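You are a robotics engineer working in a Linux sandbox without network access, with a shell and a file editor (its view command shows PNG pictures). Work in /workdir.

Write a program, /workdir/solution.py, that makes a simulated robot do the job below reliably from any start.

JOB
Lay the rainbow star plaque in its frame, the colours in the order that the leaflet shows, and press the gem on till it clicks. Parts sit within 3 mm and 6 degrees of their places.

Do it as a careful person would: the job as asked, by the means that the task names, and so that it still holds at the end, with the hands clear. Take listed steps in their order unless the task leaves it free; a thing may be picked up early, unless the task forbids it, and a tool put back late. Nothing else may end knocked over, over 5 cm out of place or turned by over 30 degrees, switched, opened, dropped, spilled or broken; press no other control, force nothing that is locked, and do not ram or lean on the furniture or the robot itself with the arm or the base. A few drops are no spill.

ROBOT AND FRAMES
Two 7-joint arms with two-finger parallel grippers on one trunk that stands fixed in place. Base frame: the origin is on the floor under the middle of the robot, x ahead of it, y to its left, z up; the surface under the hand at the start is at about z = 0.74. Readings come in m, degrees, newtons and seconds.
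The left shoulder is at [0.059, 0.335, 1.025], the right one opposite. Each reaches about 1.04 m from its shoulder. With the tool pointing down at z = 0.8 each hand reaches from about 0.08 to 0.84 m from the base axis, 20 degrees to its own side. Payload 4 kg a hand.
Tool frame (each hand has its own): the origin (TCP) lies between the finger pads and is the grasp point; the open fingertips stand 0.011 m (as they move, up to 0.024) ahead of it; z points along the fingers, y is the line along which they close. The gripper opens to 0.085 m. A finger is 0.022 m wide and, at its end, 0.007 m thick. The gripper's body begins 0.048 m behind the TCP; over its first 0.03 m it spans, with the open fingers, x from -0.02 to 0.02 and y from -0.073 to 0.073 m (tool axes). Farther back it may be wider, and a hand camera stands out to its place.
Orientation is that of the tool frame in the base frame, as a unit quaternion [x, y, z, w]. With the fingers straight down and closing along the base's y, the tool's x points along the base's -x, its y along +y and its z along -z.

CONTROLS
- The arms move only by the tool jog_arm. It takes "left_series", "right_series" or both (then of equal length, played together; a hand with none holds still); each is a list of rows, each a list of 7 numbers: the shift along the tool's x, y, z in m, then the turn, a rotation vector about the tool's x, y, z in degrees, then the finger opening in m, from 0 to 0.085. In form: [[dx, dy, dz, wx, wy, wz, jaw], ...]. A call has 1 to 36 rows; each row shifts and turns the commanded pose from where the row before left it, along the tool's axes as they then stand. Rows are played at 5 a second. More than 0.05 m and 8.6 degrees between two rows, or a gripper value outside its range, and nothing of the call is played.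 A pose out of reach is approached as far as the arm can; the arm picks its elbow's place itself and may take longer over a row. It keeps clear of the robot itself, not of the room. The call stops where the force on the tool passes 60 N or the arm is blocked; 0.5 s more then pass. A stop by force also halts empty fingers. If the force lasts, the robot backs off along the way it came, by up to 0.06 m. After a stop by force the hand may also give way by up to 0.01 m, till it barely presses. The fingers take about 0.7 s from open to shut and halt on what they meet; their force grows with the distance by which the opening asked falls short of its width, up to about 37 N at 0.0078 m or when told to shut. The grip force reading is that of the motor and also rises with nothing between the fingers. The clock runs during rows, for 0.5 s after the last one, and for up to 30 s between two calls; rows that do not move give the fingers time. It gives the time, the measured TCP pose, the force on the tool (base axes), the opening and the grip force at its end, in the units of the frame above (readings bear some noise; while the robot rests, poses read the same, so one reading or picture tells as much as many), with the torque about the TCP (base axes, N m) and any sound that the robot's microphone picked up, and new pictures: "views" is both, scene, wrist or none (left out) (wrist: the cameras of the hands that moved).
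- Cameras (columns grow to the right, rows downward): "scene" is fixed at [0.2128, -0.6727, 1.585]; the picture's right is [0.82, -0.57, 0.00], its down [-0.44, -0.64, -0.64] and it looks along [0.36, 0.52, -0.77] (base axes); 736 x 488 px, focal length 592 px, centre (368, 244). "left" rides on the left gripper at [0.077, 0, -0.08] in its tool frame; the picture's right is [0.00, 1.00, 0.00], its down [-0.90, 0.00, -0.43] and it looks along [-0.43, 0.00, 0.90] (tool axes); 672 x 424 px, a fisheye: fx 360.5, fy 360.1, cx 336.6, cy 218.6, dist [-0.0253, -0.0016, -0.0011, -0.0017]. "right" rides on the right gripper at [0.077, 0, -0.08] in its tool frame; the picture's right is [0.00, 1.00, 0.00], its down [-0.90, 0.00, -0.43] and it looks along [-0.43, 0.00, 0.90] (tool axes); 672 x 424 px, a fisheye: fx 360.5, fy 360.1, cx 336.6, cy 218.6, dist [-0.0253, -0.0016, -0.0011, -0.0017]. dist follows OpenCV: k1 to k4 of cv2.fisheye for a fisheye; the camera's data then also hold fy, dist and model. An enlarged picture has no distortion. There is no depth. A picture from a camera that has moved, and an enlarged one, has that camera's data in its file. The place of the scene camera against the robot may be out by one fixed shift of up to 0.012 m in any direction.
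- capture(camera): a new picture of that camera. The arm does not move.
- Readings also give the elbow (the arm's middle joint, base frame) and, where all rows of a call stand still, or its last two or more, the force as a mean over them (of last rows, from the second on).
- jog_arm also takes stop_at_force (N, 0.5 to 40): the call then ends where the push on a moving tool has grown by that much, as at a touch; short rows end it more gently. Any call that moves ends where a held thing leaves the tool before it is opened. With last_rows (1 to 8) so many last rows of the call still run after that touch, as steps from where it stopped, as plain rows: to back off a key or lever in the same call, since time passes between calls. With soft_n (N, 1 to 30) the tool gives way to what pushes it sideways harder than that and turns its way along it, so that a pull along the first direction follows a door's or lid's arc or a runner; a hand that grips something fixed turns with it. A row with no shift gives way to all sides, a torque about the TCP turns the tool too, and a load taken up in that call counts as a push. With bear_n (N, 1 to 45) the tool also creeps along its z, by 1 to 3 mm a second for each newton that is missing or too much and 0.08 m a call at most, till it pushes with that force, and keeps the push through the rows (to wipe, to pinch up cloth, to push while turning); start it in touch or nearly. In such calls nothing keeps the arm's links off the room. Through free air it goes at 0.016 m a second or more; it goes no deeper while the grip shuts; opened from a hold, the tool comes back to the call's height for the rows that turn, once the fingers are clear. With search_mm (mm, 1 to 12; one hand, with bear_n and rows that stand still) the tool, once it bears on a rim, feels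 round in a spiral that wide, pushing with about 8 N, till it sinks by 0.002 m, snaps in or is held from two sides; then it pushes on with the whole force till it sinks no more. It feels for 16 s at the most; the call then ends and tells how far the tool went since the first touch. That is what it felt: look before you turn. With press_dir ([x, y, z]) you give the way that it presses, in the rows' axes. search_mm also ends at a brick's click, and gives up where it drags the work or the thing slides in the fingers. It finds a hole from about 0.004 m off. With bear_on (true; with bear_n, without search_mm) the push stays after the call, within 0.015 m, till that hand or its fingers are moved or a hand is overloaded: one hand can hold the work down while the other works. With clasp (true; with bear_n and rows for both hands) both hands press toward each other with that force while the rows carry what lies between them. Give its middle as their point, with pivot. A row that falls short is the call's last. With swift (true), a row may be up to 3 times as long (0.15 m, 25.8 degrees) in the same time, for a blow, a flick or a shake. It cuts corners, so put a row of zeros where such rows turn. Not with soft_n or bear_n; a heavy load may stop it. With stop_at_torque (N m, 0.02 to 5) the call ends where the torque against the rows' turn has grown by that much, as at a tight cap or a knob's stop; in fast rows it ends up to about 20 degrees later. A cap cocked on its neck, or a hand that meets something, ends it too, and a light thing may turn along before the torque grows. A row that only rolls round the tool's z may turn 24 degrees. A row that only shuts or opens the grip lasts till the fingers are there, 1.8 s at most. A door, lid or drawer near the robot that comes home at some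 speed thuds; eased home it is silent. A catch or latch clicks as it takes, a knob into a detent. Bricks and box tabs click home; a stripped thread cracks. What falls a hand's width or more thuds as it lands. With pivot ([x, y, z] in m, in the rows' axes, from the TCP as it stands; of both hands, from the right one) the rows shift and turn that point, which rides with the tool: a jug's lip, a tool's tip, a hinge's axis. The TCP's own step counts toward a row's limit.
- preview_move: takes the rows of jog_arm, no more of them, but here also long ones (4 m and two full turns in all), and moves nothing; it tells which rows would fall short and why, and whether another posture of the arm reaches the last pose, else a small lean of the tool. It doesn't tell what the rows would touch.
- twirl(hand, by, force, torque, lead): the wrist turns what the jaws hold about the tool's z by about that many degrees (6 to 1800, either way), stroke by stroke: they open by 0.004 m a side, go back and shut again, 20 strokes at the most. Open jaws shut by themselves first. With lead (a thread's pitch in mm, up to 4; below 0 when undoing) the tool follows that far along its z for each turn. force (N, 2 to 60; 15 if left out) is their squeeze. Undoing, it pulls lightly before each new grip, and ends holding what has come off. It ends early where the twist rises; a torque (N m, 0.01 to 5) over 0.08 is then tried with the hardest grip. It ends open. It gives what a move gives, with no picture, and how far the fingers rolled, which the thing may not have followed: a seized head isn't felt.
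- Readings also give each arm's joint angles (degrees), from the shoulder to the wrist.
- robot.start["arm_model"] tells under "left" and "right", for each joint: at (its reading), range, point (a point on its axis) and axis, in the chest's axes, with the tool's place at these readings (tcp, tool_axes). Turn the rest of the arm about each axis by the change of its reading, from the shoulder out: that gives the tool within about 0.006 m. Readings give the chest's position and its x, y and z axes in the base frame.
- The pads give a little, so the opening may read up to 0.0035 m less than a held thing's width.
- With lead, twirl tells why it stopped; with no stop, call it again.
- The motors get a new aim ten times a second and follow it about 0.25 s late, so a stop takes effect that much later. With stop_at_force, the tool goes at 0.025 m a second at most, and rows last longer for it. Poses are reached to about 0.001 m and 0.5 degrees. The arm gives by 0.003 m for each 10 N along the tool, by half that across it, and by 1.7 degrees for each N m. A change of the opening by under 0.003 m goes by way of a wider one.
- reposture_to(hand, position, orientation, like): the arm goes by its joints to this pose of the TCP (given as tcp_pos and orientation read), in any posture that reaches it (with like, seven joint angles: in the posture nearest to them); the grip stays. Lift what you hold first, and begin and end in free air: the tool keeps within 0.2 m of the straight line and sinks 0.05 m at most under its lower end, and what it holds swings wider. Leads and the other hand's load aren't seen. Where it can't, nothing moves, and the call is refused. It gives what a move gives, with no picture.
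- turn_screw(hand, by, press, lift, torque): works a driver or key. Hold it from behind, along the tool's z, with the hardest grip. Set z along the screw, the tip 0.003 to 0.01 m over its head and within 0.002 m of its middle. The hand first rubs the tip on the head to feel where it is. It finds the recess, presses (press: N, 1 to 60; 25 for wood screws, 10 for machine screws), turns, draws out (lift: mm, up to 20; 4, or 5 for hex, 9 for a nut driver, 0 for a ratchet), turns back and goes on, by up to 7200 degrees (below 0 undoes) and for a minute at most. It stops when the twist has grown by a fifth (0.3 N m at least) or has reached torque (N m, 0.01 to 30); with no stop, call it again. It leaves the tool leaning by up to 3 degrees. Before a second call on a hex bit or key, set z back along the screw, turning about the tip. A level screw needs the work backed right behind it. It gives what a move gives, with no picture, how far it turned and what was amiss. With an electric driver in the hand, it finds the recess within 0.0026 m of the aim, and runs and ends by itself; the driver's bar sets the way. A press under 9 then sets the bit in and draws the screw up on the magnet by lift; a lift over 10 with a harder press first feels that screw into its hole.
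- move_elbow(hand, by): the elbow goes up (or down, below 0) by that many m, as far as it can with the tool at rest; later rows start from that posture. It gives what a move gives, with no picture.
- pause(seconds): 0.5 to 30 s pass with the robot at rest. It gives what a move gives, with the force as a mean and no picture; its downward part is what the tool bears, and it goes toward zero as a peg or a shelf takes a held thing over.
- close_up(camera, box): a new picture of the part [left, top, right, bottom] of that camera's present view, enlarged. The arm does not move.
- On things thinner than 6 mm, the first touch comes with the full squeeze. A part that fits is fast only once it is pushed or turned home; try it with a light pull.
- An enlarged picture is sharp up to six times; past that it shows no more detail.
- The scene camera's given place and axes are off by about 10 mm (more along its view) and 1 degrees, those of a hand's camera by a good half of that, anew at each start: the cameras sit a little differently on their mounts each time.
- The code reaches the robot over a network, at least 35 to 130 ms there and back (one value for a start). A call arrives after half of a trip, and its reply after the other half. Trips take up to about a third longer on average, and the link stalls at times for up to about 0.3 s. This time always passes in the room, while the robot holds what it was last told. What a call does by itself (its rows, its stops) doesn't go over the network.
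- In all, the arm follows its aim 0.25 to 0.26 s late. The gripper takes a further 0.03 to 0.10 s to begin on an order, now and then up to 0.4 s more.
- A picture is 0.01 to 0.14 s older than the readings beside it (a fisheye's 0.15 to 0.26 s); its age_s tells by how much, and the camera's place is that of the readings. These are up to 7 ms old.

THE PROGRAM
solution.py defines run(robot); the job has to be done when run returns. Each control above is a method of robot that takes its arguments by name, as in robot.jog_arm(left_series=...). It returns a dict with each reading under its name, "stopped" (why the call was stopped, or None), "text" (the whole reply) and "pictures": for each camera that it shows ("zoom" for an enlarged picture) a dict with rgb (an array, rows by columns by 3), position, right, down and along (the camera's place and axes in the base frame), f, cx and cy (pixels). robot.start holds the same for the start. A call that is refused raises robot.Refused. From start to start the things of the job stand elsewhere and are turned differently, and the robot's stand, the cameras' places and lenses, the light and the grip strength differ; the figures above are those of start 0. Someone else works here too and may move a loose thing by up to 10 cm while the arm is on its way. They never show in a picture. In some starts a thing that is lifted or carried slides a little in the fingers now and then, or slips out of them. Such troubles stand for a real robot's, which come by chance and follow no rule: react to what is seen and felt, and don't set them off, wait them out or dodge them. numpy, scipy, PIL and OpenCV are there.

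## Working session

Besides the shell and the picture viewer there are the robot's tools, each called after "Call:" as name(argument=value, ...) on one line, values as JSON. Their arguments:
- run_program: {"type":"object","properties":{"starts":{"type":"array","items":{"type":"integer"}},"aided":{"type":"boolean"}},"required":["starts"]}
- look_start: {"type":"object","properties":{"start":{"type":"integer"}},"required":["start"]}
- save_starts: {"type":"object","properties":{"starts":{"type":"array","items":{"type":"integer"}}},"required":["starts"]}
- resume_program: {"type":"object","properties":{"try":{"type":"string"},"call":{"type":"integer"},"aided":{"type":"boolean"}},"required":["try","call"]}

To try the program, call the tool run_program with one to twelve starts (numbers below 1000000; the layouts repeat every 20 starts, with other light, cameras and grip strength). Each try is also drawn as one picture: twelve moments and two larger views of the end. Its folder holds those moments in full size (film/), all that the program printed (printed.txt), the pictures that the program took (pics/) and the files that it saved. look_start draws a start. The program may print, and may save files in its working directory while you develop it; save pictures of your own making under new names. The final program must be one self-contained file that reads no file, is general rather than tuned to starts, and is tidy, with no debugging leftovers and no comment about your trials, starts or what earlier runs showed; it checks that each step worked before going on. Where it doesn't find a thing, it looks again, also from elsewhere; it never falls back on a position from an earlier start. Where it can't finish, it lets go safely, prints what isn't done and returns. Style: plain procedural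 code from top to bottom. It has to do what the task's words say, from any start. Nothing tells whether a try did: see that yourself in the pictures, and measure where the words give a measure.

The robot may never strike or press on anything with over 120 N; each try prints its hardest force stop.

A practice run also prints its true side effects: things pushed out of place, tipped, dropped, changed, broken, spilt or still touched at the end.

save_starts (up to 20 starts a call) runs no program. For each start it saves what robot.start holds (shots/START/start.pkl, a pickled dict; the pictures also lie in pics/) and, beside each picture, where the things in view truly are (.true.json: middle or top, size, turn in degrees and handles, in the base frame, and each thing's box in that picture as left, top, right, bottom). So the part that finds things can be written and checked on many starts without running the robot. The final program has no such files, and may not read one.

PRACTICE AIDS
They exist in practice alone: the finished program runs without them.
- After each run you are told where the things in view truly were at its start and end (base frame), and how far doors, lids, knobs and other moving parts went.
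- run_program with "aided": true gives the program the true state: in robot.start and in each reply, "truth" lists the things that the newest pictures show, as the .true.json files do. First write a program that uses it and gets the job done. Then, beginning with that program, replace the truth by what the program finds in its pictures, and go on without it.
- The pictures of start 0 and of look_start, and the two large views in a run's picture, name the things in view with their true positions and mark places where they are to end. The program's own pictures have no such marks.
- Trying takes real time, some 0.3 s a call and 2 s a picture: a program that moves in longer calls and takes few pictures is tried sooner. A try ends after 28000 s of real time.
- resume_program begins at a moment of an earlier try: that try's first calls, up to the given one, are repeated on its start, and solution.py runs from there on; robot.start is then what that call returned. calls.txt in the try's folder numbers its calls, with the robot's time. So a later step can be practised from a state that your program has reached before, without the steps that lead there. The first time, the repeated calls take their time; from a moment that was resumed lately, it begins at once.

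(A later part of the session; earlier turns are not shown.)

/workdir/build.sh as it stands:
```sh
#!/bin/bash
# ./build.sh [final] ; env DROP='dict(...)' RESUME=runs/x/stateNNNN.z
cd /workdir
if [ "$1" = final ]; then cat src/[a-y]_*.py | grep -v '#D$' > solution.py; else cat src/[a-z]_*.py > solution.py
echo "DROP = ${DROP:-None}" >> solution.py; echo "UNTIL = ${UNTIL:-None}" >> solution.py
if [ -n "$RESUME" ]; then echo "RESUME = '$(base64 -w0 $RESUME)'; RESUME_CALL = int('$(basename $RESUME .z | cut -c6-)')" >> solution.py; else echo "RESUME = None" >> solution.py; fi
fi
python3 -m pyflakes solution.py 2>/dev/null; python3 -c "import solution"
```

Call:
run_program(starts=[100,101,102,103,104,105,106,107,108,109,110,111])

```text
start 100: the program ran to its end; ended at 812 s after 256 calls; force stops 0; side effects: none; picture: runs/022_start100/film.png
truly, at the start (base frame, m): plaque frame middle [0.614, -0.08, 0.759], turned -90.0 degrees; low diamond tile middle [0.378, 0.112, 0.746], turned 110.0 degrees; tall diamond tile middle [0.634, 0.117, 0.75], turned 165.0 degrees; low diamond tile middle [0.371, 0.211, 0.746], turned 114.0 degrees; tall diamond tile middle [0.414, -0.237, 0.75], turned -107.0 degrees; low diamond tile middle [0.5, 0.09, 0.746], turned -125.0 degrees; tall diamond tile middle [0.387, 0.038, 0.75], turned 6.0 degrees; low diamond tile middle [0.453, -0.148, 0.746], turned 112.0 degrees; tall diamond tile middle [0.756, -0.373, 0.75], turned 51.0 degrees; low diamond tile middle [0.514, -0.245, 0.746], turned -28.0 degrees; tall diamond tile middle [0.531, 0.193, 0.75], turned 6.0 degrees; low diamond tile middle [0.538, -0.339, 0.746], turned 30.0 degrees; tall diamond tile middle [0.699, -0.282, 0.75], turned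 -33.0 degrees; centre gem middle [0.453, -0.439, 0.748], turned -142.0 degrees; letter k block middle [0.584, -0.455, 0.753], turned -90.0 degrees; faceted bead middle [0.509, 0.324, 0.76], turned -90.0 degrees
truly, at the end (base frame, m): plaque frame middle [0.61, -0.083, 0.759], turned -90.0 degrees; low diamond tile middle [0.558, -0.053, 0.756], turned 60.0 degrees; tall diamond tile middle [0.646, -0.083, 0.76], turned -180.0 degrees; low diamond tile middle [0.611, -0.023, 0.756], turned 0.0 degrees; tall diamond tile middle [0.628, -0.114, 0.76], turned -60.0 degrees; low diamond tile middle [0.61, -0.143, 0.756], turned 180.0 degrees; tall diamond tile middle [0.592, -0.114, 0.76], turned -120.0 degrees; low diamond tile middle [0.663, -0.053, 0.756], turned 120.0 degrees; tall diamond tile middle [0.574, -0.083, 0.76], turned 0.0 degrees; low diamond tile middle [0.662, -0.113, 0.756], turned -120.0 degrees; tall diamond tile middle [0.592, -0.052, 0.76], turned -60.0 degrees; low diamond tile middle [0.558, -0.113, 0.756], turned 120.0 degrees; tall diamond tile middle [0.628, -0.052, 0.76], turned 60.0 degrees; centre gem middle [0.61, -0.083, 0.779], turned -145.0 degrees; round bead middle [0.509, 0.376, 0.76], turned -90.0 degrees; faceted bead middle [0.509, 0.324, 0.76], turned -90.0 degrees
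A step has to be begun again: the right hand didn't get there: stopped in row 8 (right hand): the held thing left the tool; the commanded pose is now the measured one
A step has to be begun again: the right hand didn't get there: stopped in row 14 (right hand): the held thing left the tool; the commanded pose is now the measured one
A step has to be begun again: the fingers didn't close on the part
A step has to be begun again: the left hand didn't get there: stopped in row 11 (left hand): the held thing left the tool; the commanded pose is now the measured one
Done: all twelve tiles lie in the frame and the gem has clicked on.

start 101: the program ran to its end; ended at 609 s after 201 calls; force stops 0; side effects: none; picture: runs/022_start101/film.png
truly, at the start (base frame, m): plaque frame middle [0.674, -0.04, 0.759], turned 83.0 degrees; low diamond tile middle [0.478, 0.203, 0.746], turned 129.0 degrees; tall diamond tile middle [0.712, 0.161, 0.75], turned 90.0 degrees; low diamond tile middle [0.489, -0.067, 0.746], turned 38.0 degrees; tall diamond tile middle [0.633, -0.286, 0.75], turned -141.0 degrees; low diamond tile middle [0.492, 0.028, 0.746], turned -74.0 degrees; tall diamond tile middle [0.592, 0.223, 0.75], turned 15.0 degrees; low diamond tile middle [0.518, -0.234, 0.746], turned 84.0 degrees; tall diamond tile middle [0.735, -0.263, 0.75], turned 123.0 degrees; low diamond tile middle [0.645, -0.208, 0.746], turned -13.0 degrees; tall diamond tile middle [0.752, 0.249, 0.75], turned -130.0 degrees; low diamond tile middle [0.506, -0.381, 0.746], turned -171.0 degrees; tall diamond tile middle [0.481, -0.152, 0.75], turned -7.0 degrees; centre gem middle [0.578, -0.402, 0.748], turned -64.0 degrees; letter k block middle [0.634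, -0.405, 0.753], turned -90.0 degrees; thumb nut middle [0.534, -0.465, 0.745], turned -90.0 degrees
truly, at the end (base frame, m): plaque frame middle [0.676, -0.043, 0.759], turned 82.0 degrees; low diamond tile middle [0.629, -0.006, 0.756], turned 51.0 degrees; tall diamond tile middle [0.711, -0.048, 0.76], turned 171.0 degrees; low diamond tile middle [0.723, -0.081, 0.756], turned 52.0 degrees; tall diamond tile middle [0.689, -0.076, 0.76], turned -69.0 degrees; low diamond tile middle [0.667, -0.103, 0.756], turned -8.0 degrees; tall diamond tile middle [0.654, -0.071, 0.76], turned 51.0 degrees; low diamond tile middle [0.62, -0.065, 0.756], turned 112.0 degrees; tall diamond tile middle [0.641, -0.038, 0.76], turned 171.0 degrees; low diamond tile middle [0.732, -0.021, 0.756], turned -69.0 degrees; tall diamond tile middle [0.663, -0.01, 0.76], turned -69.0 degrees; low diamond tile middle [0.685, 0.017, 0.756], turned 172.0 degrees; tall diamond tile middle [0.698, -0.016, 0.76], turned 51.0 degrees; centre gem middle [0.676, -0.043, 0.779], turned -75.0 degrees; faceted bead middle [0.559, 0.374, 0.76], turned -90.0 degrees; round bead middle [0.559, 0.426, 0.76], turned -90.0 degrees
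Done: all twelve tiles lie in the frame and the gem has clicked on.

start 102: the program ran to its end; ended at 577 s after 193 calls; force stops 0; side effects: none; picture: runs/022_start102/film.png
truly, at the start (base frame, m): plaque frame middle [0.629, -0.036, 0.759], turned -98.0 degrees; low diamond tile middle [0.399, 0.088, 0.746], turned 139.0 degrees; tall diamond tile middle [0.611, 0.164, 0.75], turned -102.0 degrees; low diamond tile middle [0.681, 0.154, 0.746], turned -91.0 degrees; tall diamond tile middle [0.523, -0.289, 0.75], turned -92.0 degrees; low diamond tile middle [0.355, 0.169, 0.746], turned 179.0 degrees; tall diamond tile middle [0.521, 0.19, 0.75], turned -26.0 degrees; low diamond tile middle [0.39, -0.038, 0.746], turned 73.0 degrees; tall diamond tile middle [0.715, -0.335, 0.75], turned 125.0 degrees; low diamond tile middle [0.468, -0.186, 0.746], turned -136.0 degrees; tall diamond tile middle [0.621, 0.298, 0.75], turned -41.0 degrees; low diamond tile middle [0.629, -0.343, 0.746], turned 127.0 degrees; tall diamond tile middle [0.481, -0.079, 0.75], turned -153.0 degrees; centre gem middle [0.469, 0.084, 0.748], turned 172.0 degrees; faceted bead middle [0.509, 0.374, 0.76], turned -90.0 degrees; large bead middle [0.559, 0.374, 0.763], turned -90.0 degrees
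truly, at the end (base frame, m): plaque frame middle [0.627, -0.033, 0.759], turned -97.0 degrees; low diamond tile middle [0.571, -0.057, 0.756], turned 113.0 degrees; tall diamond tile middle [0.663, -0.038, 0.76], turned -7.0 degrees; low diamond tile middle [0.683, -0.01, 0.756], turned -67.0 degrees; tall diamond tile middle [0.641, -0.067, 0.76], turned -67.0 degrees; low diamond tile middle [0.635, 0.027, 0.756], turned 173.0 degrees; tall diamond tile middle [0.606, -0.062, 0.76], turned 53.0 degrees; low diamond tile middle [0.62, -0.093, 0.756], turned -7.0 degrees; tall diamond tile middle [0.591, -0.029, 0.76], turned 173.0 degrees; low diamond tile middle [0.675, -0.07, 0.756], turned -127.0 degrees; tall diamond tile middle [0.613, 0.0, 0.76], turned -67.0 degrees; low diamond tile middle [0.579, 0.003, 0.756], turned -127.0 degrees; tall diamond tile middle [0.648, -0.004, 0.76], turned -127.0 degrees; centre gem middle [0.627, -0.033, 0.779], turned 166.0 degrees; faceted bead middle [0.509, 0.374, 0.76], turned -90.0 degrees; round bead middle [0.509, 0.426, 0.76], turned -90.0 degrees
Done: all twelve tiles lie in the frame and the gem has clicked on.

start 103: the program ran to its end; ended at 591 s after 204 calls; force stops 0; side effects: none; picture: runs/022_start103/film.png
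truly, at the start (base frame, m): plaque frame middle [0.614, 0.07, 0.759], turned -90.0 degrees; low diamond tile middle [0.44, 0.111, 0.746], turned -90.0 degrees; tall diamond tile middle [0.538, 0.235, 0.75], turned -130.0 degrees; low diamond tile middle [0.65, 0.271, 0.746], turned -22.0 degrees; tall diamond tile middle [0.433, 0.004, 0.75], turned -171.0 degrees; low diamond tile middle [0.329, 0.168, 0.746], turned -64.0 degrees; tall diamond tile middle [0.513, 0.345, 0.75], turned 118.0 degrees; low diamond tile middle [0.641, -0.071, 0.746], turned 8.0 degrees; tall diamond tile middle [0.694, -0.156, 0.75], turned -101.0 degrees; low diamond tile middle [0.439, -0.081, 0.746], turned -143.0 degrees; tall diamond tile middle [0.657, 0.394, 0.75], turned 13.0 degrees; low diamond tile middle [0.629, -0.244, 0.746], turned -85.0 degrees; tall diamond tile middle [0.469, -0.183, 0.75], turned -175.0 degrees; centre gem middle [0.63, 0.207, 0.748], turned 68.0 degrees; letter k block middle [0.584, -0.305, 0.753], turned -90.0 degrees; letter t block middle [0.664, -0.305, 0.753], turned -86.0 degrees
truly, at the end (base frame, m): plaque frame middle [0.616, 0.074, 0.759], turned -92.0 degrees; low diamond tile middle [0.667, 0.041, 0.756], turned -122.0 degrees; tall diamond tile middle [0.651, 0.073, 0.76], turned 178.0 degrees; low diamond tile middle [0.614, 0.013, 0.756], turned -2.0 degrees; tall diamond tile middle [0.633, 0.041, 0.76], turned -63.0 degrees; low diamond tile middle [0.565, 0.106, 0.756], turned -122.0 degrees; tall diamond tile middle [0.597, 0.043, 0.76], turned 58.0 degrees; low diamond tile middle [0.669, 0.102, 0.756], turned -62.0 degrees; tall diamond tile middle [0.58, 0.075, 0.76], turned -2.0 degrees; low diamond tile middle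 [0.563, 0.045, 0.756], turned -62.0 degrees; tall diamond tile middle [0.599, 0.106, 0.76], turned -63.0 degrees; low diamond tile middle [0.618, 0.134, 0.756], turned -2.0 degrees; tall diamond tile middle [0.635, 0.104, 0.76], turned -122.0 degrees; centre gem middle [0.616, 0.074, 0.779], turned 72.0 degrees; thumb nut middle [0.484, -0.365, 0.745], turned -90.0 degrees; faceted bead middle [0.509, 0.474, 0.76], turned -90.0 degrees
A step has to be begun again: the fingers didn't close on the part
Done: all twelve tiles lie in the frame and the gem has clicked on.

start 104: the program ran to its end; ended at 706 s after 232 calls; force stops 0; side effects: none; picture: runs/022_start104/film.png
truly, at the start (base frame, m): plaque frame middle [0.622, -0.106, 0.759], turned -96.0 degrees; low diamond tile middle [0.444, 0.004, 0.746], turned -174.0 degrees; tall diamond tile middle [0.427, -0.107, 0.75], turned -57.0 degrees; low diamond tile middle [0.617, 0.045, 0.746], turned -90.0 degrees; tall diamond tile middle [0.692, -0.37, 0.75], turned 47.0 degrees; low diamond tile middle [0.56, 0.054, 0.746], turned 93.0 degrees; tall diamond tile middle [0.533, 0.165, 0.75], turned 12.0 degrees; low diamond tile middle [0.578, -0.27, 0.746], turned 72.0 degrees; tall diamond tile middle [0.492, -0.288, 0.75], turned 12.0 degrees; low diamond tile middle [0.656, -0.257, 0.746], turned 3.0 degrees; tall diamond tile middle [0.636, 0.207, 0.75], turned 11.0 degrees; low diamond tile middle [0.498, -0.362, 0.746], turned 162.0 degrees; tall diamond tile middle [0.331, -0.277, 0.75], turned 156.0 degrees; centre gem middle [0.374, -0.196, 0.748], turned 130.0 degrees; large bead middle [0.559, 0.324, 0.763], turned -90.0 degrees; faceted bead middle [0.509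, 0.324, 0.76], turned -90.0 degrees
truly, at the end (base frame, m): plaque frame middle [0.621, -0.104, 0.759], turned -94.0 degrees; low diamond tile middle [0.567, -0.13, 0.756], turned 115.0 degrees; tall diamond tile middle [0.657, -0.107, 0.76], turned -4.0 degrees; low diamond tile middle [0.675, -0.078, 0.756], turned -64.0 degrees; tall diamond tile middle [0.637, -0.136, 0.76], turned 115.0 degrees; low diamond tile middle [0.671, -0.138, 0.756], turned 56.0 degrees; tall diamond tile middle [0.601, -0.134, 0.76], turned -124.0 degrees; low diamond tile middle [0.571, -0.07, 0.756], turned 56.0 degrees; tall diamond tile middle [0.585, -0.102, 0.76], turned -5.0 degrees; low diamond tile middle [0.616, -0.164, 0.756], turned -4.0 degrees; tall diamond tile middle [0.605, -0.071, 0.76], turned -64.0 degrees; low diamond tile middle [0.625, -0.044, 0.756], turned 176.0 degrees; tall diamond tile middle [0.641, -0.074, 0.76], turned -125.0 degrees; centre gem middle [0.621, -0.104, 0.779], turned 125.0 degrees; thumb nut middle [0.484, -0.515, 0.745], turned -90.0 degrees; letter k block middle [0.584, -0.455, 0.753], turned -90.0 degrees
A step has to be begun again: the fingers didn't close on the part
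A step has to be begun again: the white part isn't where it was
A step has to be begun again: the right hand didn't get there: stopped in row 12 (right hand): the held thing left the tool; the commanded pose is now the measured one
A step has to be begun again: the left hand didn't get there: stopped in row 10 (left hand): the held thing left the tool; the commanded pose is now the measured one
Done: all twelve tiles lie in the frame and the gem has clicked on.

start 105: the program ran to its end; ended at 631 s after 210 calls; force stops 0; side effects: none; picture: runs/022_start105/film.png
truly, at the start (base frame, m): plaque frame middle [0.664, -0.08, 0.759], turned -90.0 degrees; low diamond tile middle [0.524, -0.043, 0.746], turned 101.0 degrees; tall diamond tile middle [0.712, 0.081, 0.75], turned 98.0 degrees; low diamond tile middle [0.516, 0.096, 0.746], turned -137.0 degrees; tall diamond tile middle [0.428, -0.019, 0.75], turned 19.0 degrees; low diamond tile middle [0.395, 0.109, 0.746], turned 154.0 degrees; tall diamond tile middle [0.626, 0.219, 0.75], turned -103.0 degrees; low diamond tile middle [0.606, -0.323, 0.746], turned 168.0 degrees; tall diamond tile middle [0.779, -0.345, 0.75], turned -93.0 degrees; low diamond tile middle [0.616, 0.071, 0.746], turned 164.0 degrees; tall diamond tile middle [0.711, 0.197, 0.75], turned -3.0 degrees; low diamond tile middle [0.695, -0.243, 0.746], turned 14.0 degrees; tall diamond tile middle [0.521, -0.26, 0.75], turned 170.0 degrees; centre gem middle [0.511, -0.134, 0.748], turned -140.0 degrees; faceted bead middle [0.559, 0.324, 0.76], turned -90.0 degrees; large bead middle [0.609, 0.324, 0.763], turned -90.0 degrees
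truly, at the end (base frame, m): plaque frame middle [0.664, -0.081, 0.759], turned -89.0 degrees; low diamond tile middle [0.716, -0.051, 0.756], turned 121.0 degrees; tall diamond tile middle [0.699, -0.081, 0.76], turned 0.0 degrees; low diamond tile middle [0.611, -0.112, 0.756], turned 121.0 degrees; tall diamond tile middle [0.682, -0.112, 0.76], turned -60.0 degrees; low diamond tile middle [0.663, -0.021, 0.756], turned -179.0 degrees; tall diamond tile middle [0.646, -0.113, 0.76], turned -120.0 degrees; low diamond tile middle [0.611, -0.052, 0.756], turned -120.0 degrees; tall diamond tile middle [0.628, -0.082, 0.76], turned 1.0 degrees; low diamond tile middle [0.716, -0.111, 0.756], turned 61.0 degrees; tall diamond tile middle [0.645, -0.05, 0.76], turned -60.0 degrees; low diamond tile middle [0.664, -0.142, 0.756], turned 0.0 degrees; tall diamond tile middle [0.681, -0.05, 0.76], turned 60.0 degrees; centre gem middle [0.664, -0.081, 0.779], turned -147.0 degrees; round bead middle [0.559, 0.376, 0.76], turned -90.0 degrees; faceted bead middle [0.559, 0.324, 0.76], turned -90.0 degrees
A step has to be begun again: the fingers didn't close on the part
Done: all twelve tiles lie in the frame and the gem has clicked on.

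start 106: the program ran to its end; ended at 788 s after 260 calls; force stops 0; side effects: none; picture: runs/022_start106/film.png
truly, at the start (base frame, m): plaque frame middle [0.614, -0.03, 0.759], turned -90.0 degrees; low diamond tile middle [0.505, 0.109, 0.746], turned -19.0 degrees; tall diamond tile middle [0.365, 0.149, 0.75], turned -107.0 degrees; low diamond tile middle [0.734, 0.292, 0.746], turned 81.0 degrees; tall diamond tile middle [0.53, -0.178, 0.75], turned -116.0 degrees; low diamond tile middle [0.468, 0.274, 0.746], turned 90.0 degrees; tall diamond tile middle [0.643, 0.131, 0.75], turned 89.0 degrees; low diamond tile middle [0.491, -0.041, 0.746], turned 79.0 degrees; tall diamond tile middle [0.787, -0.312, 0.75], turned -130.0 degrees; low diamond tile middle [0.379, -0.156, 0.746], turned 74.0 degrees; tall diamond tile middle [0.654, 0.243, 0.75], turned -68.0 degrees; low diamond tile middle [0.644, -0.313, 0.746], turned 26.0 degrees; tall diamond tile middle [0.525, -0.366, 0.75], turned -75.0 degrees; centre gem middle [0.401, -0.063, 0.748], turned 68.0 degrees; faceted bead middle [0.509, 0.374, 0.76], turned -90.0 degrees; large bead middle [0.559, 0.374, 0.763], turned -90.0 degrees
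truly, at the end (base frame, m): plaque frame middle [0.632, -0.091, 0.759], turned -89.0 degrees; low diamond tile middle [0.685, -0.12, 0.756], turned -119.0 degrees; tall diamond tile middle [0.668, -0.09, 0.76], turned -179.0 degrees; low diamond tile middle [0.63, -0.031, 0.756], turned 2.0 degrees; tall diamond tile middle [0.651, -0.121, 0.76], turned -59.0 degrees; low diamond tile middle [0.579, -0.062, 0.756], turned 61.0 degrees; tall diamond tile middle [0.614, -0.123, 0.76], turned 61.0 degrees; low diamond tile middle [0.683, -0.059, 0.756], turned 121.0 degrees; tall diamond tile middle [0.595, -0.092, 0.76], turned 1.0 degrees; low diamond tile middle [0.58, -0.122, 0.756], turned 121.0 degrees; tall diamond tile middle [0.613, -0.06, 0.76], turned -59.0 degrees; low diamond tile middle [0.633, -0.151, 0.756], turned 1.0 degrees; tall diamond tile middle [0.649, -0.06, 0.76], turned -119.0 degrees; centre gem middle [0.632, -0.091, 0.779], turned 67.0 degrees; faceted bead middle [0.509, 0.374, 0.76], turned -90.0 degrees; round bead middle [0.509, 0.426, 0.76], turned -90.0 degrees
A step has to be begun again: this grip no longer suits the slot
A step has to be begun again: the right hand didn't get there: stopped in row 10 (right hand): the held thing left the tool; the commanded pose is now the measured one
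A step has to be begun again: the right hand didn't get there: stopped in row 14 (right hand): the held thing left the tool; the commanded pose is now the measured one
Done: all twelve tiles lie in the frame and the gem has clicked on.

start 107: the program ran to its end; ended at 577 s after 193 calls; force stops 0; side effects: none; picture: runs/022_start107/film.png
truly, at the start (base frame, m): plaque frame middle [0.664, -0.13, 0.759], turned -90.0 degrees; low diamond tile middle [0.61, 0.025, 0.746], turned -93.0 degrees; tall diamond tile middle [0.36, -0.064, 0.75], turned -127.0 degrees; low diamond tile middle [0.742, 0.01, 0.746], turned -169.0 degrees; tall diamond tile middle [0.607, -0.351, 0.75], turned 80.0 degrees; low diamond tile middle [0.545, 0.128, 0.746], turned 145.0 degrees; tall diamond tile middle [0.706, 0.093, 0.75], turned -65.0 degrees; low diamond tile middle [0.456, -0.166, 0.746], turned -60.0 degrees; tall diamond tile middle [0.516, -0.403, 0.75], turned 164.0 degrees; low diamond tile middle [0.704, -0.296, 0.746], turned 161.0 degrees; tall diamond tile middle [0.804, 0.196, 0.75], turned 136.0 degrees; low diamond tile middle [0.783, -0.381, 0.746], turned 29.0 degrees; tall diamond tile middle [0.532, -0.251, 0.75], turned -96.0 degrees; centre gem middle [0.547, -0.114, 0.748], turned 109.0 degrees; faceted bead middle [0.559, 0.274, 0.76], turned -90.0 degrees; letter k block middle [0.634, -0.505, 0.753], turned -90.0 degrees
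truly, at the end (base frame, m): plaque frame middle [0.663, -0.132, 0.759], turned -88.0 degrees; low diamond tile middle [0.714, -0.1, 0.756], turned -58.0 degrees; tall diamond tile middle [0.698, -0.131, 0.76], turned -178.0 degrees; low diamond tile middle [0.716, -0.16, 0.756], turned -118.0 degrees; tall diamond tile middle [0.682, -0.162, 0.76], turned 122.0 degrees; low diamond tile middle [0.661, -0.071, 0.756], turned -178.0 degrees; tall diamond tile middle [0.645, -0.163, 0.76], turned -118.0 degrees; low diamond tile middle [0.611, -0.164, 0.756], turned -58.0 degrees; tall diamond tile middle [0.627, -0.133, 0.76], turned -178.0 degrees; low diamond tile middle [0.665, -0.192, 0.756], turned -178.0 degrees; tall diamond tile middle [0.644, -0.101, 0.76], turned 122.0 degrees; low diamond tile middle [0.609, -0.103, 0.756], turned 62.0 degrees; tall diamond tile middle [0.679, -0.1, 0.76], turned -118.0 degrees; centre gem middle [0.663, -0.132, 0.779], turned 101.0 degrees; round bead middle [0.559, 0.326, 0.76], turned -90.0 degrees; end knob middle [0.554, 0.445, 0.747], turned -90.0 degrees
Done: all twelve tiles lie in the frame and the gem has clicked on.

start 108: the program ran to its end; ended at 623 s after 206 calls; force stops 0; side effects: none; picture: runs/022_start108/film.png
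truly, at the start (base frame, m): plaque frame middle [0.694, 0.097, 0.759], turned -98.0 degrees; low diamond tile middle [0.444, 0.166, 0.746], turned -14.0 degrees; tall diamond tile middle [0.485, 0.264, 0.75], turned -86.0 degrees; low diamond tile middle [0.443, 0.062, 0.746], turned 99.0 degrees; tall diamond tile middle [0.565, -0.226, 0.75], turned -37.0 degrees; low diamond tile middle [0.59, 0.365, 0.746], turned -91.0 degrees; tall diamond tile middle [0.609, 0.26, 0.75], turned -145.0 degrees; low diamond tile middle [0.702, -0.098, 0.746], turned 97.0 degrees; tall diamond tile middle [0.858, -0.253, 0.75], turned 179.0 degrees; low diamond tile middle [0.389, -0.008, 0.746], turned 178.0 degrees; tall diamond tile middle [0.744, 0.334, 0.75], turned -115.0 degrees; low diamond tile middle [0.772, -0.176, 0.746], turned -68.0 degrees; tall diamond tile middle [0.555, -0.047, 0.75], turned -99.0 degrees; centre gem middle [0.515, 0.136, 0.748], turned -93.0 degrees; letter k block middle [0.634, -0.305, 0.753], turned -90.0 degrees; faceted bead middle [0.559, 0.474, 0.76], turned -90.0 degrees
truly, at the end (base frame, m): plaque frame middle [0.694, 0.101, 0.759], turned -98.0 degrees; low diamond tile middle [0.686, 0.042, 0.756], turned -7.0 degrees; tall diamond tile middle [0.729, 0.097, 0.76], turned -7.0 degrees; low diamond tile middle [0.742, 0.065, 0.756], turned 53.0 degrees; tall diamond tile middle [0.708, 0.068, 0.76], turned -67.0 degrees; low diamond tile middle [0.646, 0.138, 0.756], turned -128.0 degrees; tall diamond tile middle [0.672, 0.073, 0.76], turned -128.0 degrees; low diamond tile middle [0.75, 0.124, 0.756], turned 112.0 degrees; tall diamond tile middle [0.658, 0.106, 0.76], turned -7.0 degrees; low diamond tile middle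 [0.702, 0.161, 0.756], turned 172.0 degrees; tall diamond tile middle [0.68, 0.135, 0.76], turned -68.0 degrees; low diamond tile middle [0.638, 0.078, 0.756], turned -68.0 degrees; tall diamond tile middle [0.715, 0.129, 0.76], turned -128.0 degrees; centre gem middle [0.694, 0.101, 0.779], turned -98.0 degrees; thumb nut middle [0.534, -0.365, 0.745], turned -90.0 degrees; faceted bead middle [0.559, 0.474, 0.76], turned -90.0 degrees
Done: all twelve tiles lie in the frame and the gem has clicked on.

start 109: the program ran to its end; ended at 710 s after 235 calls; force stops 0; side effects: none; picture: runs/022_start109/film.png
truly, at the start (base frame, m): plaque frame middle [0.715, 0.05, 0.759], turned -67.0 degrees; low diamond tile middle [0.488, 0.145, 0.746], turned 172.0 degrees; tall diamond tile middle [0.618, 0.257, 0.75], turned -119.0 degrees; low diamond tile middle [0.718, 0.24, 0.746], turned -113.0 degrees; tall diamond tile middle [0.494, -0.008, 0.75], turned -40.0 degrees; low diamond tile middle [0.491, 0.214, 0.746], turned -4.0 degrees; tall diamond tile middle [0.887, 0.27, 0.75], turned 22.0 degrees; low diamond tile middle [0.521, -0.186, 0.746], turned -177.0 degrees; tall diamond tile middle [0.432, -0.118, 0.75], turned 169.0 degrees; low diamond tile middle [0.673, -0.204, 0.746], turned 10.0 degrees; tall diamond tile middle [0.804, 0.341, 0.75], turned -5.0 degrees; low diamond tile middle [0.505, -0.279, 0.746], turned 114.0 degrees; tall diamond tile middle [0.714, -0.111, 0.75], turned -10.0 degrees; centre gem middle [0.52, 0.065, 0.748], turned 20.0 degrees; thumb nut middle [0.584, -0.415, 0.745], turned -90.0 degrees; letter k block middle [0.684, -0.355, 0.753], turned -90.0 degrees
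truly, at the end (base frame, m): plaque frame middle [0.715, 0.051, 0.759], turned -67.0 degrees; low diamond tile middle [0.43, 0.081, 0.746], turned 178.0 degrees; tall diamond tile middle [0.618, 0.257, 0.75], turned -119.0 degrees; low diamond tile middle [0.752, 0.1, 0.756], turned 143.0 degrees; tall diamond tile middle [0.494, -0.008, 0.75], turned -40.0 degrees; low diamond tile middle [0.591, -0.039, 0.746], turned -21.0 degrees; tall diamond tile middle [0.887, 0.27, 0.75], turned 22.0 degrees; low diamond tile middle [0.521, -0.186, 0.746], turned -177.0 degrees; tall diamond tile middle [0.432, -0.118, 0.75], turned 169.0 degrees; low diamond tile middle [0.41, -0.02, 0.746], turned 52.0 degrees; tall diamond tile middle [0.804, 0.341, 0.75], turned -5.0 degrees; low diamond tile middle [0.505, -0.279, 0.746], turned 114.0 degrees; tall diamond tile middle [0.714, -0.111, 0.75], turned -10.0 degrees; centre gem middle [0.52, 0.065, 0.748], turned 20.0 degrees; thumb nut middle [0.584, -0.415, 0.745], turned -90.0 degrees; faceted bead middle [0.609, 0.424, 0.76], turned -90.0 degrees
Not done: still missing from the frame are white tile, white tile, white tile, white tile, white tile, red tile, orange tile, yellow tile, green tile, blue tile, purple tile, gem.

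start 110: the program ran to its end; ended at 616 s after 198 calls; force stops 0; side effects: none; picture: runs/022_start110/film.png
truly, at the start (base frame, m): plaque frame middle [0.661, 0.017, 0.759], turned -93.0 degrees; low diamond tile middle [0.505, 0.299, 0.746], turned -23.0 degrees; tall diamond tile middle [0.839, 0.238, 0.75], turned 32.0 degrees; low diamond tile middle [0.499, 0.174, 0.746], turned 20.0 degrees; tall diamond tile middle [0.49, -0.204, 0.75], turned -100.0 degrees; low diamond tile middle [0.683, 0.188, 0.746], turned -162.0 degrees; tall diamond tile middle [0.706, 0.286, 0.75], turned -12.0 degrees; low diamond tile middle [0.474, -0.021, 0.746], turned -55.0 degrees; tall diamond tile middle [0.583, -0.282, 0.75], turned -135.0 degrees; low diamond tile middle [0.732, -0.151, 0.746], turned -93.0 degrees; tall diamond tile middle [0.483, 0.071, 0.75], turned -48.0 degrees; low diamond tile middle [0.631, -0.179, 0.746], turned -143.0 degrees; tall diamond tile middle [0.481, -0.329, 0.75], turned -127.0 degrees; centre gem middle [0.607, 0.194, 0.748], turned 135.0 degrees; faceted bead middle [0.559, 0.424, 0.76], turned -90.0 degrees; letter k block middle [0.634, -0.355, 0.753], turned -90.0 degrees
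truly, at the end (base frame, m): plaque frame middle [0.658, 0.019, 0.759], turned -93.0 degrees; low diamond tile middle [0.661, 0.079, 0.756], turned -3.0 degrees; tall diamond tile middle [0.693, 0.017, 0.76], turned -3.0 degrees; low diamond tile middle [0.607, 0.051, 0.756], turned 57.0 degrees; tall diamond tile middle [0.674, -0.013, 0.76], turned -63.0 degrees; low diamond tile middle [0.712, 0.046, 0.756], turned 117.0 degrees; tall diamond tile middle [0.638, -0.011, 0.76], turned -123.0 degrees; low diamond tile middle [0.655, -0.042, 0.756], turned -3.0 degrees; tall diamond tile middle [0.622, 0.02, 0.76], turned 177.0 degrees; low diamond tile middle [0.709, -0.014, 0.756], turned -123.0 degrees; tall diamond tile middle [0.641, 0.051, 0.76], turned -63.0 degrees; low diamond tile middle [0.604, -0.009, 0.756], turned -63.0 degrees; tall diamond tile middle [0.677, 0.048, 0.76], turned -122.0 degrees; centre gem middle [0.658, 0.019, 0.779], turned 133.0 degrees; thumb nut middle [0.534, -0.415, 0.745], turned -90.0 degrees; letter a block middle [0.604, -0.42, 0.753], turned -93.0 degrees
Done: all twelve tiles lie in the frame and the gem has clicked on.

start 111: the program ran to its end; ended at 604 s after 193 calls; force stops 0; side effects: none; picture: runs/022_start111/film.png
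truly, at the start (base frame, m): plaque frame middle [0.614, -0.03, 0.759], turned -90.0 degrees; low diamond tile middle [0.773, 0.233, 0.746], turned 23.0 degrees; tall diamond tile middle [0.508, 0.145, 0.75], turned -167.0 degrees; low diamond tile middle [0.645, 0.125, 0.746], turned 97.0 degrees; tall diamond tile middle [0.466, -0.291, 0.75], turned 18.0 degrees; low diamond tile middle [0.609, 0.237, 0.746], turned 94.0 degrees; tall diamond tile middle [0.376, -0.067, 0.75], turned -139.0 degrees; low diamond tile middle [0.386, -0.196, 0.746], turned 59.0 degrees; tall diamond tile middle [0.793, -0.365, 0.75], turned 47.0 degrees; low diamond tile middle [0.48, -0.038, 0.746], turned 136.0 degrees; tall diamond tile middle [0.786, 0.311, 0.75], turned 2.0 degrees; low diamond tile middle [0.674, -0.312, 0.746], turned 55.0 degrees; tall diamond tile middle [0.531, -0.176, 0.75], turned -17.0 degrees; centre gem middle [0.414, 0.064, 0.748], turned 73.0 degrees; letter k block middle [0.584, -0.405, 0.753], turned -90.0 degrees; thumb nut middle [0.484, -0.465, 0.745], turned -90.0 degrees
truly, at the end (base frame, m): plaque frame middle [0.611, -0.029, 0.759], turned -90.0 degrees; low diamond tile middle [0.61, 0.032, 0.756], turned 0.0 degrees; tall diamond tile middle [0.647, -0.029, 0.76], turned -179.0 degrees; low diamond tile middle [0.663, -0.059, 0.756], turned 60.0 degrees; tall diamond tile middle [0.629, -0.06, 0.76], turned -60.0 degrees; low diamond tile middle [0.611, -0.089, 0.756], turned 0.0 degrees; tall diamond tile middle [0.593, -0.06, 0.76], turned -120.0 degrees; low diamond tile middle [0.559, -0.059, 0.756], turned 120.0 degrees; tall diamond tile middle [0.575, -0.028, 0.76], turned -180.0 degrees; low diamond tile middle [0.663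, 0.002, 0.756], turned 120.0 degrees; tall diamond tile middle [0.592, 0.003, 0.76], turned 120.0 degrees; low diamond tile middle [0.558, 0.001, 0.756], turned 60.0 degrees; tall diamond tile middle [0.628, 0.002, 0.76], turned 60.0 degrees; centre gem middle [0.611, -0.029, 0.779], turned 82.0 degrees; faceted bead middle [0.509, 0.374, 0.76], turned -90.0 degrees; thumb nut middle [0.484, -0.465, 0.745], turned -90.0 degrees
Done: all twelve tiles lie in the frame and the gem has clicked on.
```

View /workdir/runs/022_start109/film.png

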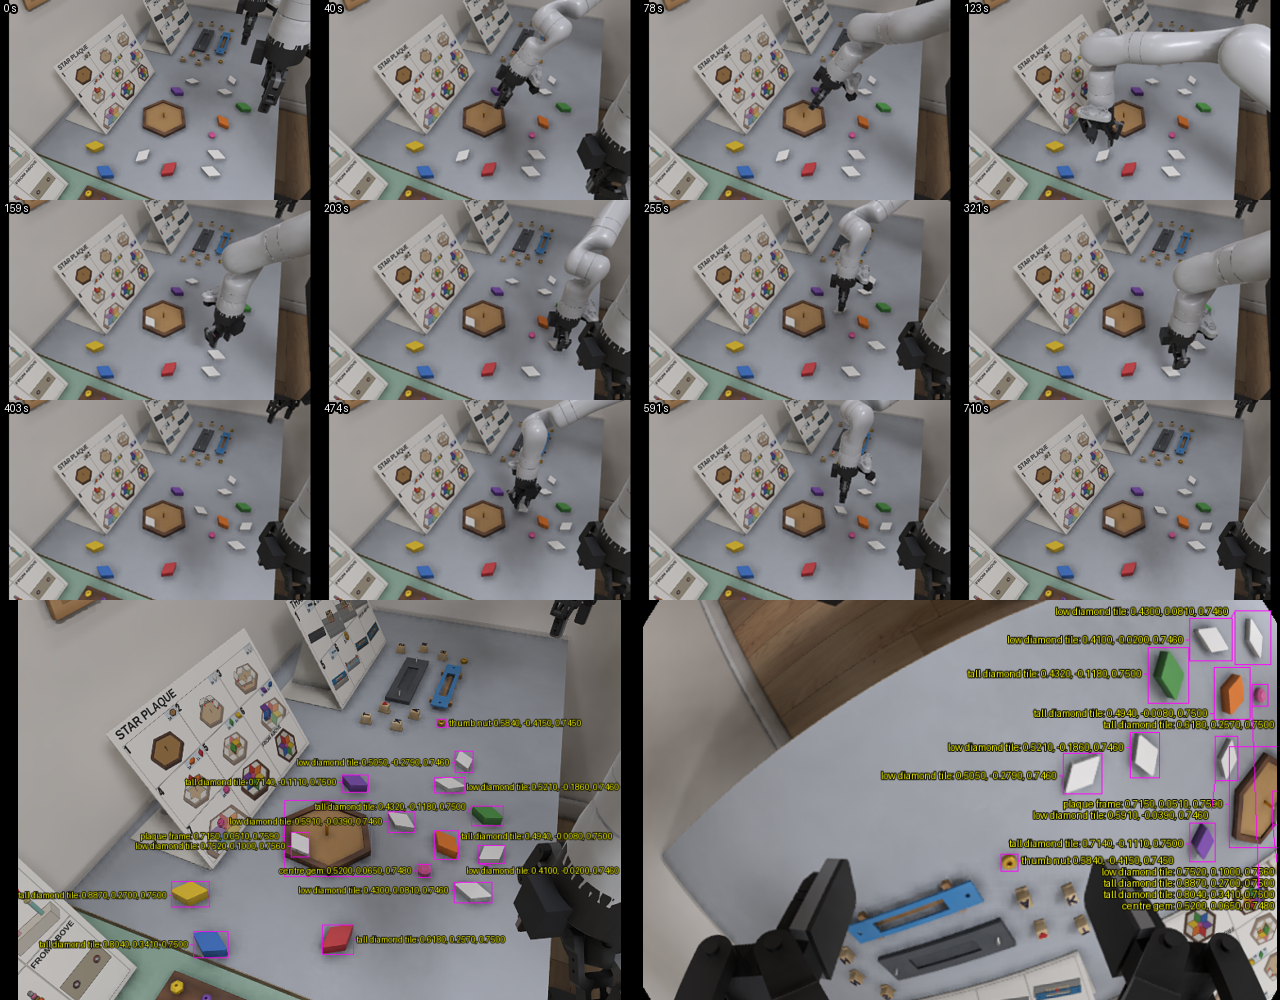

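```bash
cd /workdir; ls runs/022_start109 runs/022_start109/pics | head -60; head -c 1500 runs/022_start109/calls.txt; ls -d runs/*start9 runs/*start29 runs/*start49 2>/dev/null; cat dev/t_pl.py | head -60; cp solution.py dev/solution_022.py
```

```text
runs/022_start109:
calls.txt
film
film.png
pics
printed.txt
solution.py

runs/022_start109/pics:
000_left.json
000_left.png
000_right.json
000_right.png
000_scene.json
000_scene.png
003_left.json
003_left.png
005_left.json
005_left.png
009_right.json
009_right.png
010_right.json
010_right.png
012_right.json
012_right.png
014_right.json
014_right.png
015_right.json
015_right.png
017_right.json
017_right.png
018_right.json
018_right.png
024_left.json
024_left.png
026_left.json
026_left.png
027_left.json
027_left.png
029_left.json
029_left.png
030_left.json
030_left.png
032_left.json
032_left.png
039_left.json
039_left.png
048_left.json
048_left.png
049_left.json
049_left.png
063_left.json
063_left.png
067_right.json
067_right.png
080_right.json
080_right.png
084_right.json
084_right.png
097_right.json
1 2.7 s reposture_to
2 4.6 s reposture_to
3 7.2 s jog_arm
4 9.7 s jog_arm
5 12.5 s jog_arm
6 13.4 s reposture_to
7 16.0 s jog_arm
8 18.4 s jog_arm
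9 40.0 s jog_arm
10 42.4 s jog_arm
11 45.8 s jog_arm
12 49.6 s jog_arm
13 53.2 s jog_arm
14 70.1 s jog_arm
15 71.7 s jog_arm
16 73.6 s reposture_to
17 77.6 s jog_arm
18 80.0 s jog_arm
19 83.4 s jog_arm
20 87.2 s jog_arm
21 90.8 s jog_arm
22 123.4 s jog_arm
23 128.6 s jog_arm
24 131.0 s jog_arm
25 132.4 s jog_arm
26 134.2 s jog_arm
27 138.6 s jog_arm
28 142.2 s jog_arm
29 145.2 s jog_arm
30 146.9 s jog_arm
31 148.1 s jog_arm
32 150.9 s jog_arm
33 152.5 s jog_arm
34 154.5 s jog_arm
35 159.3 s jog_arm
36 164.6 s jog_arm
37 167.0 s jog_arm
38 168.4 s jog_arm
39 170.2 s jog_arm
40 170.3 s preview_move
41 172.3 s jog_arm
42 174.1 s jog_arm
43 177.5 s jog_arm
44 178.7 s jog_arm
45 180.3 s jog_arm
46 182.3 s jog_arm
47 190.2 s jog_arm
48 191.3 s reposture_to
49 197.1 s jog_arm
50 202.7 s jog_arm
51 205.1 s jog_arm
52 206.4 s jog_arm
53 208.2 s jog_arm
54 208.3 s preview_move
55 210.1 s jog_arm
56 211.9 s jog_arm
57 215.7 s jog_arm
58 216.8 s jog_arm
59 218.4 s jog_arm
60 220.4 s jog_arm
61 226.6 s jog_arm
62 227.6 s reposture_to
63 232.8 s jog_arm
64 238.7 s jog_arm
65 241.0 s jog_arm
66 242.4 s jog_arm
67 244.2 s jog_arm
68 244.3 s preview_move
69 246.7 s jog_arm
70 248.5 s jog_arm
71 252.1 s jog_arm
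72 253.3 s jog_arm
73 254.9 s jog_arm
74 256.9 s jog_arm
75 262.6 s jog_arm
76 263.5 s reposture_to
77 267.3 s jog_arm
78 271.9 s jog_arm
79runs/007_start29
runs/011_start9
from strays import *
import zlib,time
def state(d,call):
    fs=sorted(glob.glob(f'/workdir/runs/{d}/state*.z')); f=[f for f in fs if int(f[-6:-2])<=call][-1]
    s=pickle.loads(zlib.decompress(open(f,'rb').read())); job=NS(**s); job.arms=[NS(**a) for a in s['arms']]; job.busy=job.arms[0]; return job
if __name__=='__main__':
  seen=set()
  for c in cases(sys.argv[1]):
    key=(c.d,c.kind,tuple(c.t['centre']))
    if c.dist>.022 or key in seen or len(sys.argv)>2 and str(c.call) not in sys.argv[2:]: continue
    seen.add(key)
    job=state(c.d,c.call); job.frame=c.vs[-1][1]['frame']
    views=[v for v,_ in c.vs]
    ev=[S.stray_evidence(v,c.kind,S.bodies_of(job,c.kind),job.frame) for v in views]
    m,a,sh=S.fit_stray(views,ev,c.kind,c.spot); t=time.time()
    p=S.plan_lift(job,c.kind,m,a)
    print(c.d,c.call,c.kind,c.t['tilt'],round(sh,2),p and (p.arm.hand,p.width,p.jaw,((p.pick[:3]-m)*1000).round().tolist(),p.pick[3:].round().tolist(),round(p.cost,1),'skew',round(np.degrees(np.arccos(min(1,(np.trace(p.axes.T@a)-1)/2))))),round(time.time()-t,1),flush=True)
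```

```bash
cd /workdir && UNTIL=1 ./build.sh; python3 dev/sumlog.py runs/011_start9 | cut -c1-900; grep -n "plan\|leaflets" runs/011_start9/log.txt | cut -c1-230 | head -24
```

```text
runs/011_start9 [214 620]    wh (0.3,-0.1,-0°,1.0) wh (-0.5,0.4,0°,1.0) wh (0.3,0.0,0°,1.0) wh (-0.3,0.2,0°,1.0) whX2 (-0.3,-0.4,0°,1.0) 
 !![90] the left  9 (left hand): the held thing left the tool; the com; wh (-0.4,0.3,1°,1.0) re (0.8,0.5,-1°,0.98) 
 !![126] the fingers didn't close on the part; or (2.3,-0.2,0°,0.98) ye (0.5,-0.3,-0°,0.98) gr (0.7,0.2,0°,0.9) bl (1.0,0.1,1°,0.98) pu (0.8,0.4,1°,0.98) <snap> gem [-0.061 -0.265 -0.342] True

75:[17 99] leaflets [[0.843, -0.684, 0.844, -0.392], [0.844, -0.606, 0.84, -0.39], [0.866, -0.222, 0.883, 0.198], [0.895, 0.418, 0.896, 0.698], [1.1, -0.57, 1.101, -0.376], [0.902, 0.424, 0.9, 0.698], [0.84, -0.7, 0.84, -0.384], [
89:[17 99] plan white [ 0.719  0.24   0.74  67.28 ] left {'angle': 30, 'width': 0.0341, 'tilt': -8, 'height': np.float64(0.006220602740373813), 'shift': np.float64(-0.0015309041105607197), 'cost': 0.5443310539518174} [  0.719   0.
93:[18 115] plan white [ 0.718  0.241  0.74  67.246] left {'angle': 30, 'width': 0.0341, 'tilt': -8, 'height': np.float64(0.006220602740373813), 'shift': np.float64(-0.0015309041105607197), 'cost': 0.5443310539518174} [  0.718   0
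113:[30 143] plan white [  0.487   0.146   0.74  172.431] left {'angle': 30, 'width': 0.0341, 'tilt': 16, 'height': np.float64(0.00722134060932466), 'shift': np.float64(0.0010320109139869906), 'cost': 1.7896007178390019} [  0.492 
117:[31 146] plan white [  0.488   0.145   0.74  171.968] left {'angle': 30, 'width': 0.0341, 'tilt': 16, 'height': np.float64(0.00722134060932466), 'shift': np.float64(0.0010320109139869906), 'cost': 1.7896007178390019} [  0.493 
137:[43 173] plan white [  0.491   0.214   0.74  175.863] left {'angle': -30, 'width': 0.0341, 'tilt': -12, 'height': np.float64(0.006724685732663568), 'shift': np.float64(-0.0022870285989953524), 'cost': 1.0} [  0.489   0.215   0
141:[44 180] plan white [  0.491   0.214   0.74  175.748] left {'angle': -30, 'width': 0.0341, 'tilt': -12, 'height': np.float64(0.006724685732663568), 'shift': np.float64(-0.0022870285989953524), 'cost': 1.0} [  0.489   0.215   0
161:[56 206] plan white [ 0.674 -0.205  0.74   9.929] right {'angle': 30, 'width': 0.0341, 'tilt': -4, 'height': np.float64(0.005711547474123585), 'shift': np.float64(-0.0007673212111853783), 'cost': 0.19245008972987523} [   0.673
167:[58 219] plan white [ 0.674 -0.204  0.74   9.824] right {'angle': 30, 'width': 0.0341, 'tilt': -4, 'height': np.float64(0.005711547474123585), 'shift': np.float64(-0.0007673212111853783), 'cost': 0.19245008972987523} [   0.673
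187:[70 246] plan white [ 0.52  -0.186  0.74   4.041] right {'angle': -30, 'width': 0.0341, 'tilt': -4, 'height': np.float64(0.005711547474123585), 'shift': np.float64(-0.0007673212111853783), 'cost': 0.19245008972987523} [   0.51
191:[71 250] plan white [ 0.521 -0.187  0.74   3.103] right {'angle': -30, 'width': 0.0341, 'tilt': -4, 'height': np.float64(0.005711547474123585), 'shift': np.float64(-0.0007673212111853783), 'cost': 0.19245008972987523} [   0.52
211:[83 277] plan white [  0.505  -0.279   0.74  114.181] left {'angle': 30, 'width': 0.0341, 'tilt': 12, 'height': np.float64(0.006724685732663568), 'shift': np.float64(0.0022870285989953524), 'cost': 1.0} [  0.503  -0.277   0.77
217:[85 289] plan white [  0.505  -0.279   0.74  114.375] left {'angle': 30, 'width': 0.0341, 'tilt': 12, 'height': np.float64(0.006724685732663568), 'shift': np.float64(0.0022870285989953524), 'cost': 1.0} [  0.503  -0.277   0.77
235:[96 318] plan white [  0.54   -0.198   0.74  143.079] left {'angle': 30, 'width': 0.0341, 'tilt': 4, 'height': np.float64(0.005711547474123585), 'shift': np.float64(0.0007673212111853783), 'cost': 0.19245008972987523} [ 0.539 
241:[98 330] plan white [  0.539  -0.198   0.74  143.582] left {'angle': 30, 'width': 0.0341, 'tilt': 4, 'height': np.float64(0.005711547474123585), 'shift': np.float64(0.0007673212111853783), 'cost': 0.19245008972987523} [ 0.539 
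261:[110 357] plan red [ 0.62   0.256  0.74  60.636] left {'angle': -30, 'width': 0.0341, 'tilt': 8, 'height': np.float64(0.014220602740373815), 'shift': np.float64(0.0015309041105607197), 'cost': 0.5443310539518174} [ 0.619  0.25
265:[111 360] plan red [ 0.618  0.256  0.74  60.402] left {'angle': -30, 'width': 0.0341, 'tilt': 8, 'height': np.float64(0.014220602740373815), 'shift': np.float64(0.0015309041105607197), 'cost': 0.5443310539518174} [ 0.616  0.25
284:[122 386] plan orange [  0.495  -0.009   0.74  139.847] left {'angle': -30, 'width': 0.0341, 'tilt': -12, 'height': np.float64(0.01472468573266357), 'shift': np.float64(-0.0042870285989953525), 'cost': 1.25} [  0.494  -0.008  
288:[123 392] plan orange [  0.495  -0.008   0.74  139.556] left {'angle': -30, 'width': 0.0341, 'tilt': -12, 'height': np.float64(0.01472468573266357), 'shift': np.float64(-0.0042870285989953525), 'cost': 1.25} [  0.495  -0.008  
297:[129 406] plan orange [  0.446   0.061   0.74  141.239] left {'angle': -30, 'width': 0.0341, 'tilt': -12, 'height': np.float64(0.01472468573266357), 'shift': np.float64(-0.0042870285989953525), 'cost': 1.25} [  0.446   0.061  
301:[130 410] plan orange [  0.446   0.06    0.74  141.345] left {'angle': -30, 'width': 0.0341, 'tilt': -12, 'height': np.float64(0.01472468573266357), 'shift': np.float64(-0.0042870285989953525), 'cost': 1.25} [  0.446   0.061  
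320:[141 435] plan yellow [ 0.89   0.271  0.74  21.924] left {'angle': -30, 'width': 0.0341, 'tilt': -24, 'height': np.float64(0.01618273538255587), 'shift': np.float64(-0.004474103073833802), 'cost': 2.8284271247461903} [  0.886 
324:[142 438] plan yellow [ 0.887  0.27   0.74  22.239] left {'angle': -30, 'width': 0.0341, 'tilt': -24, 'height': np.float64(0.01618273538255587), 'shift': np.float64(-0.004474103073833802), 'cost': 2.8284271247461903} [  0.882 
343:[153 464] plan green [  0.432  -0.117   0.74  168.912] left {'angle': -30, 'width': 0.0341, 'tilt': 0, 'height': np.float64(0.013200000000000002), 'shift': np.float64(0.004), 'cost': 0.5} [  0.429  -0.115   0.776 138.912   0. 
```

Call:
run_program(starts=[109], aided=true)

```text
start 109: the program crashed; ended at 147 s after 34 calls; force stops 0; side effects: none; picture: runs/023_start109/film.png
truly, at the start (base frame, m): plaque frame middle [0.715, 0.05, 0.759], turned -67.0 degrees; low diamond tile middle [0.488, 0.145, 0.746], turned 172.0 degrees; tall diamond tile middle [0.618, 0.257, 0.75], turned -119.0 degrees; low diamond tile middle [0.718, 0.24, 0.746], turned -113.0 degrees; tall diamond tile middle [0.494, -0.008, 0.75], turned -40.0 degrees; low diamond tile middle [0.491, 0.214, 0.746], turned -4.0 degrees; tall diamond tile middle [0.887, 0.27, 0.75], turned 22.0 degrees; low diamond tile middle [0.521, -0.186, 0.746], turned -177.0 degrees; tall diamond tile middle [0.432, -0.118, 0.75], turned 169.0 degrees; low diamond tile middle [0.673, -0.204, 0.746], turned 10.0 degrees; tall diamond tile middle [0.804, 0.341, 0.75], turned -5.0 degrees; low diamond tile middle [0.505, -0.279, 0.746], turned 114.0 degrees; tall diamond tile middle [0.714, -0.111, 0.75], turned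 -10.0 degrees; centre gem middle [0.52, 0.065, 0.748], turned 20.0 degrees; thumb nut middle [0.584, -0.415, 0.745], turned -90.0 degrees; letter k block middle [0.684, -0.355, 0.753], turned -90.0 degrees
truly, at the end (base frame, m): plaque frame middle [0.715, 0.052, 0.759], turned -67.0 degrees; low diamond tile middle [0.488, 0.145, 0.746], turned 172.0 degrees; tall diamond tile middle [0.618, 0.257, 0.75], turned -119.0 degrees; low diamond tile middle [0.751, 0.101, 0.756], turned 143.0 degrees; tall diamond tile middle [0.494, -0.008, 0.75], turned -40.0 degrees; low diamond tile middle [0.491, 0.214, 0.746], turned -4.0 degrees; tall diamond tile middle [0.887, 0.27, 0.75], turned 22.0 degrees; low diamond tile middle [0.521, -0.186, 0.746], turned -177.0 degrees; tall diamond tile middle [0.432, -0.118, 0.75], turned 169.0 degrees; low diamond tile middle [0.673, -0.204, 0.746], turned 10.0 degrees; tall diamond tile middle [0.804, 0.341, 0.75], turned -5.0 degrees; low diamond tile middle [0.505, -0.279, 0.746], turned 114.0 degrees; tall diamond tile middle [0.714, -0.111, 0.75], turned -10.0 degrees; centre gem middle [0.52, 0.065, 0.748], turned 20.0 degrees; leaflet middle [0.967, -0.009, 0.873], turned -93.0 degrees; round bead middle [0.759, 0.424, 0.76], turned -90.0 degrees
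Traceback (most recent call last):
  File "solution.py", line 1542, in run
    keep(job)  #D
    ~~~~^^^^^
  File "solution.py", line 1595, in keep
    if UNTIL and sum(s.actual is not None for s in job.slots) >= UNTIL: raise Exception("until")
                                                                        ^^^^^^^^^^^^^^^^^^^^^^^^
Exception: until
```

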